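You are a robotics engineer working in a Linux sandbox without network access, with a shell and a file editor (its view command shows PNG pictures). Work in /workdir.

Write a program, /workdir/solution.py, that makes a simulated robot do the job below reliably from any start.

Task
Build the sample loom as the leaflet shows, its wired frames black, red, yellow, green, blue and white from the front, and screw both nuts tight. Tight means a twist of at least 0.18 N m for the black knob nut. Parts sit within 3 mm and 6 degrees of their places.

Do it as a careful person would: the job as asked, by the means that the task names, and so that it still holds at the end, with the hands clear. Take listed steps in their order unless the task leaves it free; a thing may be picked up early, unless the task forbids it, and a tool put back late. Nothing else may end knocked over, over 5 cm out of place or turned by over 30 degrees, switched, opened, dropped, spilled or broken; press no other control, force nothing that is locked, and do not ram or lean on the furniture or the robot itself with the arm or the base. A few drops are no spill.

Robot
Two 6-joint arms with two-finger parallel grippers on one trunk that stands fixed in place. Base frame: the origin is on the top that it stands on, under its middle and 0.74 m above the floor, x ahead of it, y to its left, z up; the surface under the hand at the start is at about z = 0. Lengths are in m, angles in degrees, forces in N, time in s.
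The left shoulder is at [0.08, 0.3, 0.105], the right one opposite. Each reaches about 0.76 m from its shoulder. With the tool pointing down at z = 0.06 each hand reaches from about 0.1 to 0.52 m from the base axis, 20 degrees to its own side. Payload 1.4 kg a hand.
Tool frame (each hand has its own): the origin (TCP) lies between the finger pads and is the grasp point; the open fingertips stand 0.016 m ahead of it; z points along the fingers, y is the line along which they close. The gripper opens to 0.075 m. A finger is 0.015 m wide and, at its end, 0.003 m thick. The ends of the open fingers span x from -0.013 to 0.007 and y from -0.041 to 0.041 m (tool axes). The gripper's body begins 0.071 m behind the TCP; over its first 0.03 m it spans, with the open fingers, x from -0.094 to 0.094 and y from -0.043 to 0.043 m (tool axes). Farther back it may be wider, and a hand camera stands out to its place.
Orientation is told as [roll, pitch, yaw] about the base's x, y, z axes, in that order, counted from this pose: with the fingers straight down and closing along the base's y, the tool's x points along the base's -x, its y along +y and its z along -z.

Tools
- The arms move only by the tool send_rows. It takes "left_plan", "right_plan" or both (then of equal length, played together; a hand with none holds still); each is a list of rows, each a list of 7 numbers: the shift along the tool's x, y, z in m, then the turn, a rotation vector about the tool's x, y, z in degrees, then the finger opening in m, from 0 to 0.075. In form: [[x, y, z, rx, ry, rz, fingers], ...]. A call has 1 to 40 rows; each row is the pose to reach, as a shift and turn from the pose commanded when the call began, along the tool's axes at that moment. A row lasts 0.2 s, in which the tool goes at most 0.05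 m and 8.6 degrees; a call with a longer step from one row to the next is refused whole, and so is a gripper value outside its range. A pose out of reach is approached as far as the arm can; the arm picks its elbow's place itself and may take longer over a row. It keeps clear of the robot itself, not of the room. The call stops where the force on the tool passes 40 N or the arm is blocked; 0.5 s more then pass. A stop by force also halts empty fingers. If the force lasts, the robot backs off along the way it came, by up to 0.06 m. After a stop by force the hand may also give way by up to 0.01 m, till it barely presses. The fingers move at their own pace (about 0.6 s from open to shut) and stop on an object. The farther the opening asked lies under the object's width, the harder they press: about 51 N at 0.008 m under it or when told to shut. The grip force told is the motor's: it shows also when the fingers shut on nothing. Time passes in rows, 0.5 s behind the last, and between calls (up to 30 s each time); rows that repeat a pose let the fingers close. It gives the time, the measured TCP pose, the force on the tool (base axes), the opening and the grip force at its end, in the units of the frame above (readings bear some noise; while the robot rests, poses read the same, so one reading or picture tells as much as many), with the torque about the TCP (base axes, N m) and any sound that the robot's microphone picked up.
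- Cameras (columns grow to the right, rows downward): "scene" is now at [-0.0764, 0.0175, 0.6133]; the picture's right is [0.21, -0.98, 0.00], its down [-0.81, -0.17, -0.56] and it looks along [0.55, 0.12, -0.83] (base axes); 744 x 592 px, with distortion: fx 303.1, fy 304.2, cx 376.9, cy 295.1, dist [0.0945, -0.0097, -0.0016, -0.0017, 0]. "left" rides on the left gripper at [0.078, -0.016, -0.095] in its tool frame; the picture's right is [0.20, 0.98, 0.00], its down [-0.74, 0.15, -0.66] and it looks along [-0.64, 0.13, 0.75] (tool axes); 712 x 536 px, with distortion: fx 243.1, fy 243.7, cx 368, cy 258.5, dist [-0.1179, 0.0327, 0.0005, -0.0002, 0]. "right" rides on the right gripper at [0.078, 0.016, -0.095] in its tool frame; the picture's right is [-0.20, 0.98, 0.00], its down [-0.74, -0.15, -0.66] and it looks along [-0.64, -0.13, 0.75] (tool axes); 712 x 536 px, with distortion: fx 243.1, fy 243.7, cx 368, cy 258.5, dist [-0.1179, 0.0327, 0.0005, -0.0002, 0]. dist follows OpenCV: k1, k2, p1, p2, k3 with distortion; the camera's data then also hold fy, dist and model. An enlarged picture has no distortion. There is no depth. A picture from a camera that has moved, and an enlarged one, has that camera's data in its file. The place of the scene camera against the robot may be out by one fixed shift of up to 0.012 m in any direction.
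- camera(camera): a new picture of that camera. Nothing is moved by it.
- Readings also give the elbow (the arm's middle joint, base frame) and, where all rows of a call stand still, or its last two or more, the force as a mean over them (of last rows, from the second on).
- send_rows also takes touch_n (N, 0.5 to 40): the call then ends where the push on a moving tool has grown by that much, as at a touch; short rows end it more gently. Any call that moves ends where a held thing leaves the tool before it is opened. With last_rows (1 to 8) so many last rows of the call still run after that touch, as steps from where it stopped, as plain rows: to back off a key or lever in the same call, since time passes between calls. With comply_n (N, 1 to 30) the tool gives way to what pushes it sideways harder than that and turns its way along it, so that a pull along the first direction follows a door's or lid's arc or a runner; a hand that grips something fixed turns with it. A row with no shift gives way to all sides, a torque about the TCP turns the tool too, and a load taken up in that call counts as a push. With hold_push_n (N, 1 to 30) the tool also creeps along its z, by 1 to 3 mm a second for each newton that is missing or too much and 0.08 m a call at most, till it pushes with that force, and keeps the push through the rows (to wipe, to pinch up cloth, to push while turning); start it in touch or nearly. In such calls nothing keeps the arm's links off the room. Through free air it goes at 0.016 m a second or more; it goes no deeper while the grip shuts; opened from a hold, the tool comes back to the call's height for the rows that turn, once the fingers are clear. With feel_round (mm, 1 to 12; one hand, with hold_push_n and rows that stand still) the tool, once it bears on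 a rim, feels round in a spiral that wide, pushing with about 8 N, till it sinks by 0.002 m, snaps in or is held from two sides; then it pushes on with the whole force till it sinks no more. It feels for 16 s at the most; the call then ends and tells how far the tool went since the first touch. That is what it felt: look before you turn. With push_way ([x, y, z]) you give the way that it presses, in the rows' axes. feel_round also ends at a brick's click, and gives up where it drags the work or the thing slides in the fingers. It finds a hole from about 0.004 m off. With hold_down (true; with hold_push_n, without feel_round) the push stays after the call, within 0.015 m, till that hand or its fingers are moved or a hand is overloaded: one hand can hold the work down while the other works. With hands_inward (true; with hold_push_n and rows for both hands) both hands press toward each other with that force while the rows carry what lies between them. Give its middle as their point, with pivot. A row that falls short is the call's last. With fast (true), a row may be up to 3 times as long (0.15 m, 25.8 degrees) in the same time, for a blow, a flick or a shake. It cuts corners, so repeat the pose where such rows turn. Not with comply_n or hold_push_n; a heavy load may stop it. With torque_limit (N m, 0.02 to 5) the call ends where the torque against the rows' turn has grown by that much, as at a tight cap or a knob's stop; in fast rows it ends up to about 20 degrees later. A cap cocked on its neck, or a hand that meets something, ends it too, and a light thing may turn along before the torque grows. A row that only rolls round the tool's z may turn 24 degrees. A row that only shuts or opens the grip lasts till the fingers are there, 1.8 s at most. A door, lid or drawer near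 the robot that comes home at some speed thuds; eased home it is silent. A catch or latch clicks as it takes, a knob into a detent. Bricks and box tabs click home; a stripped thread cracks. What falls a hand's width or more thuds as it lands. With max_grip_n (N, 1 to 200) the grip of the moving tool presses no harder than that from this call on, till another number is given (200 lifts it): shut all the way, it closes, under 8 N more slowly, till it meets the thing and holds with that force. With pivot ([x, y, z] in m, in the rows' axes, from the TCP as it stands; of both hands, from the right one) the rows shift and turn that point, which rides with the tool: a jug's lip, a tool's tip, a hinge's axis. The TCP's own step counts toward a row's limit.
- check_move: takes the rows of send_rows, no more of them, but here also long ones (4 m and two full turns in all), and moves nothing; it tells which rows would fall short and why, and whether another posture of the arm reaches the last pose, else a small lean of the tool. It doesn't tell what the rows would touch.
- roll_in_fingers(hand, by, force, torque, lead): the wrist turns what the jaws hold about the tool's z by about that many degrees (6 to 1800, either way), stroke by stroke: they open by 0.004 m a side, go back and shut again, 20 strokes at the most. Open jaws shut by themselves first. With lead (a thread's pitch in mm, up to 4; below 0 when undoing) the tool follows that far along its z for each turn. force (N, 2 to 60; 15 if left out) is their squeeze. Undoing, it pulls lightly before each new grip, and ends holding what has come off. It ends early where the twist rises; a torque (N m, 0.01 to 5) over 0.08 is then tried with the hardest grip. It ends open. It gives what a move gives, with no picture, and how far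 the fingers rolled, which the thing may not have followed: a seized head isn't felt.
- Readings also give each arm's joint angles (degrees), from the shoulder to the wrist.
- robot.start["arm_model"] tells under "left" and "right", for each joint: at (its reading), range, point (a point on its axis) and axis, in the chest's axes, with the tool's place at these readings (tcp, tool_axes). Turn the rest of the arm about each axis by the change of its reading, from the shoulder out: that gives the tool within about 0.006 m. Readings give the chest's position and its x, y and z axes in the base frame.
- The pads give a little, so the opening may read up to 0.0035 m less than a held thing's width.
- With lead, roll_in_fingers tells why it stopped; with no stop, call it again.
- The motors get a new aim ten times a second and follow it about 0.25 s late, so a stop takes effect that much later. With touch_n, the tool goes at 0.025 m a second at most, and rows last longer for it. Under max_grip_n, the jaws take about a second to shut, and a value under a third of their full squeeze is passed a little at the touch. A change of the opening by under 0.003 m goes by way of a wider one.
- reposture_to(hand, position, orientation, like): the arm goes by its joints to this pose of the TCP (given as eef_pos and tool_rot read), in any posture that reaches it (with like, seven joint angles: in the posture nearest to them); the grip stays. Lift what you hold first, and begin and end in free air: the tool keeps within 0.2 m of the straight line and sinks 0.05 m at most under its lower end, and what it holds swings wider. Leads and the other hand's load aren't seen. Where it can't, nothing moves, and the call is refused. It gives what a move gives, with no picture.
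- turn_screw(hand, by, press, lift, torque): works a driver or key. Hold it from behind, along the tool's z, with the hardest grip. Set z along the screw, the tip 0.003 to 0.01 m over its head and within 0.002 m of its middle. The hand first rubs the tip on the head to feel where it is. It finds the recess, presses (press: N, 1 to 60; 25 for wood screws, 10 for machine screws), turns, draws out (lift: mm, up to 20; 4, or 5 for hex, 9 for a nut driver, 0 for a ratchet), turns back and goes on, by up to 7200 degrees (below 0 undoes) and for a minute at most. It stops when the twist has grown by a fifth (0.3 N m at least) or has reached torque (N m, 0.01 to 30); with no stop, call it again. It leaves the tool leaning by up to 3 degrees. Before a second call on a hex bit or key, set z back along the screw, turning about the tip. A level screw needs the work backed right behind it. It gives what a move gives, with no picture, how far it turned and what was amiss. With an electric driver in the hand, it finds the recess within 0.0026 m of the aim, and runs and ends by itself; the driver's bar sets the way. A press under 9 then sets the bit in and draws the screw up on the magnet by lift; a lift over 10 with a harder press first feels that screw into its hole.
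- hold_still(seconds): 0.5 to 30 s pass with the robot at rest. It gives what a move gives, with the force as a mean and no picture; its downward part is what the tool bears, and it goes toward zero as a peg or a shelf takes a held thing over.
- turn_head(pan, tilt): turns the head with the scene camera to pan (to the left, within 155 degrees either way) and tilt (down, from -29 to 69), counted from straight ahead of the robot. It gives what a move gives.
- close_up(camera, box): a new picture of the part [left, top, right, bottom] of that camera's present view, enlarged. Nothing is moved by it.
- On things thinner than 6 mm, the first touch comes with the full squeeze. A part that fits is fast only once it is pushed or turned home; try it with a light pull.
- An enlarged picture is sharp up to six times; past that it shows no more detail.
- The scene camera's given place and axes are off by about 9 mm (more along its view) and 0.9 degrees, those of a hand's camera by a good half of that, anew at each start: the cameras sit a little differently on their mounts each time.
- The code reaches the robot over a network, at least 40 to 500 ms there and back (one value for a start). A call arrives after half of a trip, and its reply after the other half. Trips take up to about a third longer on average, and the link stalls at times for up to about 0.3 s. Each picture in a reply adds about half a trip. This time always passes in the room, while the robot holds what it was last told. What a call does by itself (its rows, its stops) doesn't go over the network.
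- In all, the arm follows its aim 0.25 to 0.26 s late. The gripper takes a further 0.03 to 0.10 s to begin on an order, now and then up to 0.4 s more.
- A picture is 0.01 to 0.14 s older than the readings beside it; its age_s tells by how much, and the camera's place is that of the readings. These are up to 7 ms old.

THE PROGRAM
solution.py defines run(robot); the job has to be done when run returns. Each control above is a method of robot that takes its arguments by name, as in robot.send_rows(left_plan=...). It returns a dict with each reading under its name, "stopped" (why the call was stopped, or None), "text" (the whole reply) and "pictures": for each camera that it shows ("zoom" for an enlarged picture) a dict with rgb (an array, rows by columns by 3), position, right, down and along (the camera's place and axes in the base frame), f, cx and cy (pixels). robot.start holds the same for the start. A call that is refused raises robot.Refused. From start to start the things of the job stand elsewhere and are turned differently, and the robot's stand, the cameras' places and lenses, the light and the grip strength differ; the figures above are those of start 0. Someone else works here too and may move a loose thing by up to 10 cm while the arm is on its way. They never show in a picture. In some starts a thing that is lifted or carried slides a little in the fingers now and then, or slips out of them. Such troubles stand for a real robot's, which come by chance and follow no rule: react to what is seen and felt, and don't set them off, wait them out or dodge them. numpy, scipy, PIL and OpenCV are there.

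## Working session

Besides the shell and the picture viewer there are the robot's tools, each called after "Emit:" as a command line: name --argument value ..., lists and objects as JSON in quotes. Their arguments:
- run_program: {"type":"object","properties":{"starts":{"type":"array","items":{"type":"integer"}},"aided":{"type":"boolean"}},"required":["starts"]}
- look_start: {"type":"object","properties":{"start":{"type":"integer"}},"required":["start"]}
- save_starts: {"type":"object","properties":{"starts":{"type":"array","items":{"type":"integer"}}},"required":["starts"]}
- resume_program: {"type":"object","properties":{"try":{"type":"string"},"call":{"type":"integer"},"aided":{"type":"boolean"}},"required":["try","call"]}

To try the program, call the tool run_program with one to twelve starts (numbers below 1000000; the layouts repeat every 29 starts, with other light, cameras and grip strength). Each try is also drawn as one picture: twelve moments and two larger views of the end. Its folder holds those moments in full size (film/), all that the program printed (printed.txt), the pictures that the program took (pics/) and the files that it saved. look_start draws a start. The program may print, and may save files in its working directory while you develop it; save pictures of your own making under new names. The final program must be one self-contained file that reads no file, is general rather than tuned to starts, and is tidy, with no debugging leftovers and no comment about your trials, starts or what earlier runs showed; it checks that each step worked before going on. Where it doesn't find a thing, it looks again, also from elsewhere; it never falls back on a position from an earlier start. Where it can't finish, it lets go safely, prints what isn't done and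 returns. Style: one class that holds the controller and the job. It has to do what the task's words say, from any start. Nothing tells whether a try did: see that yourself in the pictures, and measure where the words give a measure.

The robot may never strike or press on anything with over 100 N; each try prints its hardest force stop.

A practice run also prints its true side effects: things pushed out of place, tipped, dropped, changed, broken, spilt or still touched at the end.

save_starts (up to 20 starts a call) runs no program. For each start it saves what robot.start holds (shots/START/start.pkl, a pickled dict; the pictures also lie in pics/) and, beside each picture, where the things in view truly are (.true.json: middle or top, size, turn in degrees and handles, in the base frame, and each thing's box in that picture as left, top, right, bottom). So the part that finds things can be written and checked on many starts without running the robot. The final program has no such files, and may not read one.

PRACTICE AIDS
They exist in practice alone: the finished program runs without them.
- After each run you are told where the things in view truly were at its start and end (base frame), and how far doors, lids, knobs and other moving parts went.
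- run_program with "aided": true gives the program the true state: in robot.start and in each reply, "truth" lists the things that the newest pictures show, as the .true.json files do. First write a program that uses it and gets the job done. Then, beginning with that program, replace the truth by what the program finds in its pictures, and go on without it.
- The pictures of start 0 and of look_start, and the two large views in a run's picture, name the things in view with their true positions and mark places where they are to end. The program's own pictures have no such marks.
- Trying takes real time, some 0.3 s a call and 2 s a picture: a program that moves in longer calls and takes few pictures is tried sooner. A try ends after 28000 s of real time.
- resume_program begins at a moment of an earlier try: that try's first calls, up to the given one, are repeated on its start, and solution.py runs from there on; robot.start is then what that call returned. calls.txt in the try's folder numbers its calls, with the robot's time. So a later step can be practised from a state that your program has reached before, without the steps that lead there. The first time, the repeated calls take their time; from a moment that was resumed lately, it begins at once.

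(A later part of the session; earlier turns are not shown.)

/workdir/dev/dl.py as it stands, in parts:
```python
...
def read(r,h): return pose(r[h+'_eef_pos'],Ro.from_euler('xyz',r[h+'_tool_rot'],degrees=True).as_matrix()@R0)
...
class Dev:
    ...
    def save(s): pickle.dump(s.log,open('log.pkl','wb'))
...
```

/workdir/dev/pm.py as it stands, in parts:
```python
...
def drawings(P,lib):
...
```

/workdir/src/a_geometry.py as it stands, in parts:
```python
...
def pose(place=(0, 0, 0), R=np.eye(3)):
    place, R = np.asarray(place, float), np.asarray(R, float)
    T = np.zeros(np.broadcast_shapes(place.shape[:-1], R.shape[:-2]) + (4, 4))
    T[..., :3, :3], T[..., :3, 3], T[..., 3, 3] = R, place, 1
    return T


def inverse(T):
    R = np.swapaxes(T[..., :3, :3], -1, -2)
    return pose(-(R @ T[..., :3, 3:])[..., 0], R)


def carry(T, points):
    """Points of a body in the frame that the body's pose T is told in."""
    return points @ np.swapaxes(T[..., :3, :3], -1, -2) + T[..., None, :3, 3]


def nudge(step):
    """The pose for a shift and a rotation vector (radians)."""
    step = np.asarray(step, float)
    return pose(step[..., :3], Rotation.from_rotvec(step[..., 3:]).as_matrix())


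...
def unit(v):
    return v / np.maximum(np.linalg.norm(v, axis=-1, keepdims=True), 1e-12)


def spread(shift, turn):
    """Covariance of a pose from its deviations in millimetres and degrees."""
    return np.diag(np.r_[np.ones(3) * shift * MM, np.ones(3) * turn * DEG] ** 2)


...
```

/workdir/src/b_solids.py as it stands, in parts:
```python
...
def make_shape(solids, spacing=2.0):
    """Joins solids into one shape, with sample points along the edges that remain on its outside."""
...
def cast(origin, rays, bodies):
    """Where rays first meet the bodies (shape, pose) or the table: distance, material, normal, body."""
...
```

```bash
cd /workdir; cat > src/d_vision.py <<'E'

# ---------------------------------------------------------------- fitting shapes to pictures

LUMA = np.array([0.3, 0.5, 0.2], 'f4')
LOG_COLOURS = np.log(np.array(list(COLOURS.values())) + 15.0)
REACH = 7


def make_body(name, T, cov=np.zeros((6, 6)), shape=None, parent=None):
    """Something with a pose on its parent, and that pose's covariance in its own axes."""
    return SimpleNamespace(name=name, T=T, cov=cov, shape=shape, parent=parent)


def place_of(body):
    return body.T if body.parent is None else place_of(body.parent) @ body.T


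def lineage(body):
    return [] if body is None else [body] + lineage(body.parent)


def make_shot(picture, camera):
    return SimpleNamespace(
        image=picture['rgb'].astype('f4'), camera=camera, blurred={},
        focal=np.array([picture['f'], picture.get('fy', picture['f'])]),
        centre=np.array([picture['cx'], picture['cy']]), dist=picture.get('dist', np.zeros(5)),
        size=np.array(picture['rgb'].shape[1::-1]))


def pixels(shot, points, camera=None):
    """Where points of the base frame lie in a picture; those out of view lie far outside it."""
    camera = place_of(shot.camera) if camera is None else camera
    local = (points - camera[:3, 3]) @ camera[:3, :3]
    flat = local[..., :2] / np.maximum(local[..., 2:], 1e-3)
    flat *= np.minimum(1, 2.4 / np.maximum(np.linalg.norm(flat, axis=-1, keepdims=True), 1e-9))
    x, y = flat[..., 0], flat[..., 1]
    k1, k2, p1, p2, k3 = shot.dist
    r = x * x + y * y
    grow = 1 + r * (k1 + r * (k2 + r * k3))
    bent = np.stack([x * grow + 2 * p1 * x * y + p2 * (r + 2 * x * x),
                     y * grow + p1 * (r + 2 * y * y) + 2 * p2 * x * y], -1)
    return bent * shot.focal + shot.centre


def in_picture(shot, spots, border=4):
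    return ((spots > border) & (spots < shot.size - 1 - border)).all(-1)


def colours_at(shot, spots, blur):
    if blur not in shot.blurred:
        shot.blurred[blur] = cv2.GaussianBlur(shot.image, (0, 0), blur)
    grid = spots.reshape(len(spots), -1, 2).astype('f4')
    found = cv2.remap(shot.blurred[blur], grid, None, cv2.INTER_LINEAR, borderMode=cv2.BORDER_REPLICATE)
    return found.reshape(spots.shape[:-1] + (3,))


def contour(edges, T, eye):
    """The edge samples as they show from a point: places, outward ways, directions, and which face it."""
    eye = (eye - T[:3, 3]) @ T[:3, :3]
    sight = edges.points - eye
    sight -= edges.along * (sight * edges.along).sum(1, keepdims=True)
    across = unit(np.cross(edges.along, sight))
    front1, front2 = (edges.n1 * sight).sum(1) < 0, (edges.n2 * sight).sum(1) < 0
    out = unit(edges.n1 + edges.n2)
    rim = front1 != front2
    out[rim] = (across * np.sign((across * out).sum(1, keepdims=True)))[rim]
    curved = edges.kind == ROUND
    sine = np.minimum(edges.radius / np.maximum(np.linalg.norm(sight, axis=1), 1e-6), 0.9)[:, None]
    out[curved] = (across * np.sqrt(1 - sine ** 2) - unit(sight) * sine)[curved]
    facing = curved | np.where(edges.kind == CONCAVE, front1 & front2, front1 | front2)
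    return carry(T, edges.points + out * edges.radius[:, None]), out @ T[:3, :3].T, edges.along @ T[:3, :3].T, facing


def visible_edges(shot, targets, scenery, scale, most=600):
    """Sample points on the targets' edges that the camera sees, with the change of colour to expect."""
    eye = place_of(shot.camera)[:3, 3]
    rows = []
    for index, body in enumerate(targets):
        edges = body.shape.edges
        points, out, along, facing = contour(edges, place_of(body), eye)
        spots = pixels(shot, points)
        stretch = np.linalg.norm(pixels(shot, points + along * edges.length[:, None]) - spots, axis=1)
        stretch *= facing & in_picture(shot, spots)
        run = np.cumsum(stretch)
        keep = np.flatnonzero(np.diff(run // max(2 + 1.5 * scale, run[-1] / (2 * most)), prepend=0) > 0)
        rows.append((points[keep], out[keep], along[keep], np.full(len(keep), index), keep,
                     edges.number[keep] + 1000 * index, edges.kind[keep]))
    points, out, along, owner, sample, edge, kind = [np.concatenate(column) for column in zip(*rows)]
    bodies = [(body.shape, place_of(body)) for body in scenery]
    sight = points + out * 0.4 * MM - eye
    length = np.linalg.norm(sight, axis=1)
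    seen = cast(eye, unit(sight), bodies)[0] > length - 0.3 * MM
    points, along, owner, sample, edge, kind, length = [
        a[seen] for a in (points, along, owner, sample, edge, kind, length)]
    spots = pixels(shot, points)
    across = unit(np.cross(along, points - eye))
    normal = unit(pixels(shot, points + along * 1e-5) - spots)[:, ::-1] * [1, -1]
    zoom = ((pixels(shot, points + across * 1e-5) - spots) * normal).sum(1) / 1e-5
    step = across * (1.2 * scale / np.where(np.abs(zoom) < 1, 1, zoom))[:, None]
    (far1, stuff1, face1, _), (far2, stuff2, face2, _) = [
        cast(eye, unit(points + sign * step - eye), bodies) for sign in (1, -1)]
    change = LOG_COLOURS[stuff1] - LOG_COLOURS[stuff2]
    brighter = change @ LUMA
    tint = change - change.mean(1, keepdims=True)
    tint = 2.0 * unit(tint) * np.minimum(1, np.linalg.norm(tint, axis=1, keepdims=True) / 0.2)
    lean = np.clip(brighter / 0.9 + 0.45 * (face1[:, 2] - face2[:, 2]), -1, 1)
    distinct = (stuff1 != stuff2) | ((face1 * face2).sum(1) < 0.9) | (np.abs(far1 - far2) > 6 * MM)
    keep = distinct & (np.minimum(far1, far2) > length - 0.012 - 8 * np.linalg.norm(step, axis=1))
    crowd = np.bincount(edge[keep], minlength=edge.max(initial=0) + 1)[edge]
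    weight = np.where(kind == CONCAVE, 0.5, 1.0) / np.sqrt(1 + crowd / 8)
    local = np.zeros_like(points)
    for index, body in enumerate(targets):
        local[owner == index] = carry(inverse(place_of(body)), points[owner == index])
    return SimpleNamespace(
        local=local[keep], owner=owner[keep], sample=sample[keep], normal=normal[keep], weight=weight[keep],
        zoom=np.abs(zoom[keep]), unsigned=(1 / (1 + np.abs(lean)))[keep].astype('f4'),
        signed=(tint + (lean / (1 + np.abs(lean)))[:, None] * LUMA)[keep].astype('f4'))


def edge_motion(shot, marks, targets, free):
    """The samples' pixels, and how these move with each free body's whitened steps."""
    points = np.zeros_like(marks.local)
    for index, body in enumerate(targets):
        points[marks.owner == index] = carry(place_of(body), marks.local[marks.owner == index])
    spots = pixels(shot, points)
    slope = np.stack([pixels(shot, points + way * 1e-6) - spots for way in np.eye(3)], -1) / 1e-6
    columns = []
    for body, root in free:
        T = place_of(body)
        sign = np.array([any(b is body for b in lineage(t)) for t in targets], float)[marks.owner]
        sign -= any(b is body for b in lineage(shot.camera))
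        shift = slope @ T[:3, :3] * sign[:, None, None]
        columns.append(np.concatenate([shift, np.cross(carry(inverse(T), points)[:, None], shift)], -1) @ root)
    return spots, np.concatenate(columns, -1)


def edge_response(change, marks, rows=slice(None)):
    """How well relative changes of colour (sample, place, colour) agree with the edge expected."""
    return np.abs(change @ LUMA) * marks.unsigned[rows, None] + np.einsum('npc,nc->np', change, marks.signed[rows])


def saturate(response):
    response = np.maximum(response, 0) ** 2
    return response / (response + 0.12 ** 2)


def edge_candidates(shot, marks, spots, scale):
    """The best few edges across each sample: their offsets in pixels and their strengths."""
    steps = np.arange(-REACH - 2, REACH + 3) * scale
    tangent = marks.normal[:, ::-1] * [1, -1]
    grid = (spots[:, None, None] + steps[:, None, None] * marks.normal[:, None, None]
            + np.array([-1.5, 0, 1.5])[:, None] * scale * tangent[:, None, None])
    profile = colours_at(shot, grid, 0.6 * scale).mean(2)
    level = profile.mean(1, keepdims=True) + 15
    response = edge_response((profile[:, 2:] - profile[:, :-2]) / level, marks) * 1.5
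    before, here, after = response[:, :-2], response[:, 1:-1], response[:, 2:]
    strength = saturate(here) * ((here > before) & (here >= after))
    offset = steps[2:-2] + scale * 0.5 * (after - before) / np.maximum(2 * here - before - after, 1e-6)
    best = np.argsort(-strength, axis=1)[:, :3]
    return np.take_along_axis(offset, best, 1), np.take_along_axis(strength, best, 1)


def fit(shots, targets, scenery, rng, beam=6):
    """Moves the uncertain bodies and cameras until the targets' edges lie on those of the pictures.

    Returns the share of each target's outline that found an edge, the number of samples on it, and
    the fit's score. The poses are changed in place; the new covariances come with the result.
    """
    chains = [b for body in targets + [shot.camera for shot in shots] for b in lineage(body)]
    free = []
    for body in {id(b): b for b in chains if b.cov.any()}.values():
        values, vectors = np.linalg.eigh(body.cov)
        free.append((body, (vectors * np.sqrt(np.abs(values)))[:, values > 1e-13]))
    before = [body.T for body, _ in free]
    ends = np.cumsum([0] + [root.shape[1] for _, root in free])
    result = SimpleNamespace(support={b.name: 0.0 for b in targets}, count={b.name: 0 for b in targets},
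                             score=0.0, surprise=0.0, covs=[], before=list(zip([b for b, _ in free], before)))

    def move(state):
        for (body, root), T, a, b in zip(free, before, ends, ends[1:]):
            body.T = T @ nudge(root @ state[a:b])

    def outline(scales):
        views = [(shot, visible_edges(shot, targets, scenery, scale), scale) for shot, scale in zip(shots, scales)]
        return [view for view in views if len(view[1].owner) >= 5]

    def settle(state, views, widths):
        move(state)
        columns = []
        for shot, marks, scale in views:
            spots, motion = edge_motion(shot, marks, targets, free)
            offset, strength = edge_candidates(shot, marks, spots, scale)
            columns.append((np.einsum('na,nak->nk', marks.normal, motion), offset, strength, marks.weight,
                            marks.owner, np.hypot(0.8 * scale, 0.15 * MM * marks.zoom)))
        slope, offset, strength, weight, owner, blur = [np.concatenate(column) for column in zip(*columns)]
        step = np.zeros(len(state))
        for width in widths:
            near = strength * np.exp(-0.5 * ((offset - (slope @ step)[:, None]) / (width * blur[:, None])) ** 2)
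            share = near / (near.sum(1, keepdims=True) + 0.25) * (weight / blur ** 2 / width)[:, None]
            normal = np.eye(len(state)) + slope.T @ (slope * share.sum(1)[:, None])
            step = np.linalg.solve(normal, slope.T @ (share * offset).sum(1) - state)
        state, found = state + step, near.max(1)
        score = (weight * found).sum() / (weight.sum() + 10) - 0.002 * (state @ state)
        return SimpleNamespace(state=state, score=score, normal=normal, found=found, weight=weight, owner=owner)

    views = outline([1] * len(shots))
    if not views or not free:
        return result
    shots = [view[0] for view in views]
    doubt = [np.sqrt(np.median((edge_motion(shot, marks, targets, free)[1] ** 2).sum((1, 2))))
             for shot, marks, _ in views]
    level = int(np.clip(np.log2(max(doubt) / 4), 0, 2))
    ladder = [[min(2 ** k, 2 ** int(np.clip(np.log2(d / 4), 0, 2))) for d in doubt] for k in range(level, -1, -1)]
    views = outline(ladder[0]) if level else views
    if not views:
        return result
    trials = int(np.clip(12 * max(doubt) ** 2, 300, 12000))
    states = rng.standard_normal((trials, ends[-1])) * rng.uniform(0.3, 1.3, (trials, 1))
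    scores, shifts = -0.002 * (states ** 2).sum(1), []
    for shot, marks, scale in views:
        rows = np.unique(np.linspace(0, len(marks.owner) - 1, 200).astype(int))
        spots, motion = edge_motion(shot, marks, targets, free)
        moved = (spots[rows, :, None] + motion[rows] @ states.T).transpose(0, 2, 1).astype('f4')
        one, other = [colours_at(shot, moved + sign * 1.5 * scale * marks.normal[rows, None].astype('f4'), 0.8 * scale)
                      for sign in (1, -1)]
        found = saturate(0.6 * edge_response((one - other) / ((one + other) / 2 + 15), marks, rows))
        scores += marks.weight[rows] @ found / marks.weight[rows].sum() / len(views)
        shifts.append(moved[::10].transpose(1, 0, 2) / scale)
    shifts, guesses = np.concatenate(shifts, 1), [np.zeros(ends[-1])]
    for _ in range(beam):
        best = scores.argmax()
        guesses.append(states[best])
        scores[np.linalg.norm(shifts - shifts[best], axis=2).mean(1) < 2.5] = -9
    for scales in ladder:
        fits = []
        for state in guesses:
            move(state)
            own = outline(scales) if level else views
            if own:
                first = settle(state, own, np.geomspace(3, 1.3, 8))
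                fits.append(settle(first.state, own, np.geomspace(1.8, 1, 8)))
        fits.sort(key=lambda f: -f.score)
        guesses = [f.state for f in fits[:max(2, len(fits) // 2)]]
    move(guesses[0] if guesses else np.zeros(ends[-1]))
    views = outline([1] * len(shots))
    if not guesses or not views:
        move(np.zeros(ends[-1]))
        return result
    last = settle(guesses[0], views, np.geomspace(1.5, 1, 10))
    move(last.state)
    cov = np.linalg.inv(last.normal)
    result.covs = [(body, root @ cov[a:b, a:b] @ root.T) for (body, root), a, b in zip(free, ends, ends[1:])]
    result.score, result.surprise, result.views = last.score, np.sqrt(last.state @ last.state), views
    for index, body in enumerate(targets):
        own = last.owner == index
        result.count[body.name] = own.sum()
        result.support[body.name] = (last.found * last.weight)[own].sum() / (last.weight[own].sum() + 1)
    return result

E
cat > dev/build.py <<'E'
import glob,sys
src=''.join(open(f).read() for f in sorted(glob.glob('/workdir/src/*.py')))
open('/workdir/dev/lib.py','w').write(src)
E
cat > dev/vt.py <<'E'
"""vision test helpers"""
import sys; sys.path.insert(0,'/workdir/dev')
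import numpy as np, pickle, json, time, cv2
import lib, pm
from lib import *
from PIL import Image
np.set_printoptions(precision=4,suppress=True,linewidth=170)
def campose(p):
    u,_,v=np.linalg.svd(np.c_[p['right'],p['down'],p['along']]); return pose(p['position'],u@v)
def load(f):
    p=json.load(open(f+'.json')); p['rgb']=np.array(Image.open(f+'.png').convert('RGB')); return p
def draw(shot,targets,scenery,up=1,bright=1.):
    m=visible_edges(shot,targets,scenery,1,most=3000)
    im=cv2.resize(np.clip(shot.image*bright,0,255).astype('u1'),None,fx=up,fy=up,interpolation=cv2.INTER_CUBIC)
    for i,b in enumerate(targets):
        if not (m.owner==i).any(): continue
        for u in pixels(shot,carry(place_of(b),m.local[m.owner==i])):
            x,y=np.round((u+.5)*up-.5).astype(int); im[y:y+1+(up>1),x:x+1+(up>1)]=[(0,255,255),(255,0,255),(0,255,0),(255,255,0)][i%4]
    return im
def mont(ims,cols,out='/workdir/dev/a.png',f=1):
    w=max(i.shape[1] for i in ims);h=max(i.shape[0] for i in ims)
    W=np.zeros((h*((len(ims)+cols-1)//cols),w*cols,3),'u1')
    for k,i in enumerate(ims): W[(k//cols)*h:(k//cols)*h+i.shape[0],(k%cols)*w:(k%cols)*w+i.shape[1]]=i
    if f!=1: W=cv2.resize(W,None,fx=f,fy=f,interpolation=cv2.INTER_AREA)
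    Image.fromarray(W).save(out)
def truth(s):
    th={}
    for c in ['scene','left','right']:
        for t in json.load(open(f'/workdir/shots/{s%29}/pics/000_{c}.true.json'))['things']: th[(t['name'],tuple(t['centre']))]=t
    out=[]
    for t in th.values():
        n=t['name'];c=np.array(t['centre']);y=t['yaw']
        k={'loom base':'base','loom side frame':'side','cross bar':'bar','top rail':'rail','black knob nut':'nut','purple warp beam':'warp','bare cloth beam':'cloth'}.get(n,n.split()[0])
        if k in('base','side') or 'heddle' in n or 'reed' in n or 'raddle' in n: c[2]=t['foot_top_z'][0]
        out.append((k,pose(c,rot('z',y+90))))
    y=[T for k,T in out if k=='yellow'][0]
    out+=[('rack',pose((y[0,3]+.0875,y[1,3],0))),('stand',pose((.355,y[1,3]+.59,0)))]
    return out
MOUNT={h:pose((.078,-.016*s,-.0944),Rotation.from_rotvec(r,degrees=True).as_matrix()) for h,s,r in(('left',1,[-34.3446,-27.9505,74.6851]),('right',-1,[-29.4922,-36.2218,96.8053]))}
def fmt(d): return ' '.join(f'{k}:{v:.2f}' if isinstance(v,float) else f'{k}:{v}' for k,v in d.items())
E
cat > dev/t1.py <<'E'
from vt import *
t=time.time();S={k:make_shape(v) for k,v in pm.drawings(pm.P0,lib).items()};print(time.time()-t,{k:len(s.edges.kind) for k,s in S.items()})
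rng=np.random.default_rng(0)
log=pickle.load(open('/workdir/runs/006_start3/log.pkl','rb'))+pickle.load(open('/workdir/runs/007_start3/log.pkl','rb'))
ims=[]
for i,e in enumerate(log):
    if e['kind']!='pic' or e['box'] is not None or e['h']=='scene': continue
    h=e['h'];p=e['pic']
    B=[make_body(f'{k}{j}',T,shape=S[k]) for j,(k,T) in enumerate(truth(3))]
    tool=make_body('tool',campose(p)@inverse(MOUNT[h]),spread(6,3.5))
    cam=make_body('cam',MOUNT[h],parent=tool); w=e['r'][h+'_grip_width']
    G=[make_body(f'f{s}',pose((0,s*w/2,0)),shape=S[f'finger{s}'],parent=tool) for s in(1,-1)]+[make_body('palm',np.eye(4),shape=S['palm'],parent=tool)]
    shot=make_shot(p,cam);t=time.time();T0=tool.T
    r=fit([shot],B,B+G,rng)
    print(i,h,e['tag'],f'{time.time()-t:.1f}s score {r.score:.2f}',(gap(T0,tool.T)*np.r_[[1000]*3,[1/DEG]*3]).round(1))
    ims.append(draw(shot,B+G,B+G))
mont(ims[:6]+ims[6:9],3)
E
python3 dev/build.py; cd dev; python3 t1.py
```

```text
0.06209683418273926 {'base': 3988, 'side': 2180, 'white': 1224, 'blue': 1224, 'green': 1224, 'yellow': 1224, 'red': 1224, 'black': 1224, 'rack': 1786, 'stand': 998, 'bar': 452, 'cloth': 518, 'warp': 550, 'rail': 648, 'nut': 114, 'finger1': 308, 'finger-1': 308, 'palm': 748}
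3 left side 0.7s score 0.49 [-2.9 -2.7 -0.6 -0.5 -0.6 -4.6]
8 left side2 0.7s score 0.55 [-2.3 -1.9 -0.8 -0.7 -0.3 -4.8]
12 left small 1.0s score 0.42 [ 0.  -1.8  1.7 -1.7 -0.8 -4.3]
18 left base 1.0s score 0.47 [ 0.7 -0.1  1.4 -1.1 -0.4 -4.3]
23 left base2 1.2s score 0.49 [ 1.2 -1.   1.8 -1.1 -0.6 -4.2]
28 left bar 0.6s score 0.44 [ 0.6  1.   3.  -1.2 -0.2 -4.4]
35 right frames 0.8s score 0.47 [ 9.7 -6.5 -3.1  0.4  3.9  4.6]
40 right frames2 0.9s score 0.47 [ 6.3 -5.2 -9.8  0.5  3.8  4.9]
43 right warp 0.7s score 0.36 [  7.2   4.9 -12.2  -0.4   3.2   6.1]
46 right cloth 0.7s score 0.35 [ 3.9  1.3 -9.5 -0.7  3.9  5.7]
50 right grip 1.0s score 0.44 [ 19.6 -12.7  -5.9  -0.2   4.5   5.3]
54 right grip 0.9s score 0.39 [ 22.3 -10.5  -6.2  -0.7   4.9   5.3]
56 left open0.075 0.9s score 0.45 [-0.9  0.1  0.7 -0.9 -0.8 -4.5]
58 left open0.04 1.0s score 0.44 [-1.3  0.4  0.9 -0.8 -0.6 -4.5]
60 left open0.012 1.0s score 0.45 [-1.4  0.5  0.6 -0.8 -0.5 -4.4]
62 left open0 1.0s score 0.46 [-1.3  0.5  0.6 -0.8 -0.5 -4.4]
66 left side 0.7s score 0.47 [-2.7 -2.5 -0.1  0.  -0.3 -4.5]
69 left side 0.6s score 0.50 [-2.6 -1.8 -0.1 -0.2 -0.5 -4.5]
72 left side 0.7s score 0.51 [-1.3 -2.3 -0.3 -0.2 -0.6 -4.2]
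92 right grip2 1.1s score 0.45 [ 21.3 -13.1  -6.3   0.6   5.    4.8]
```

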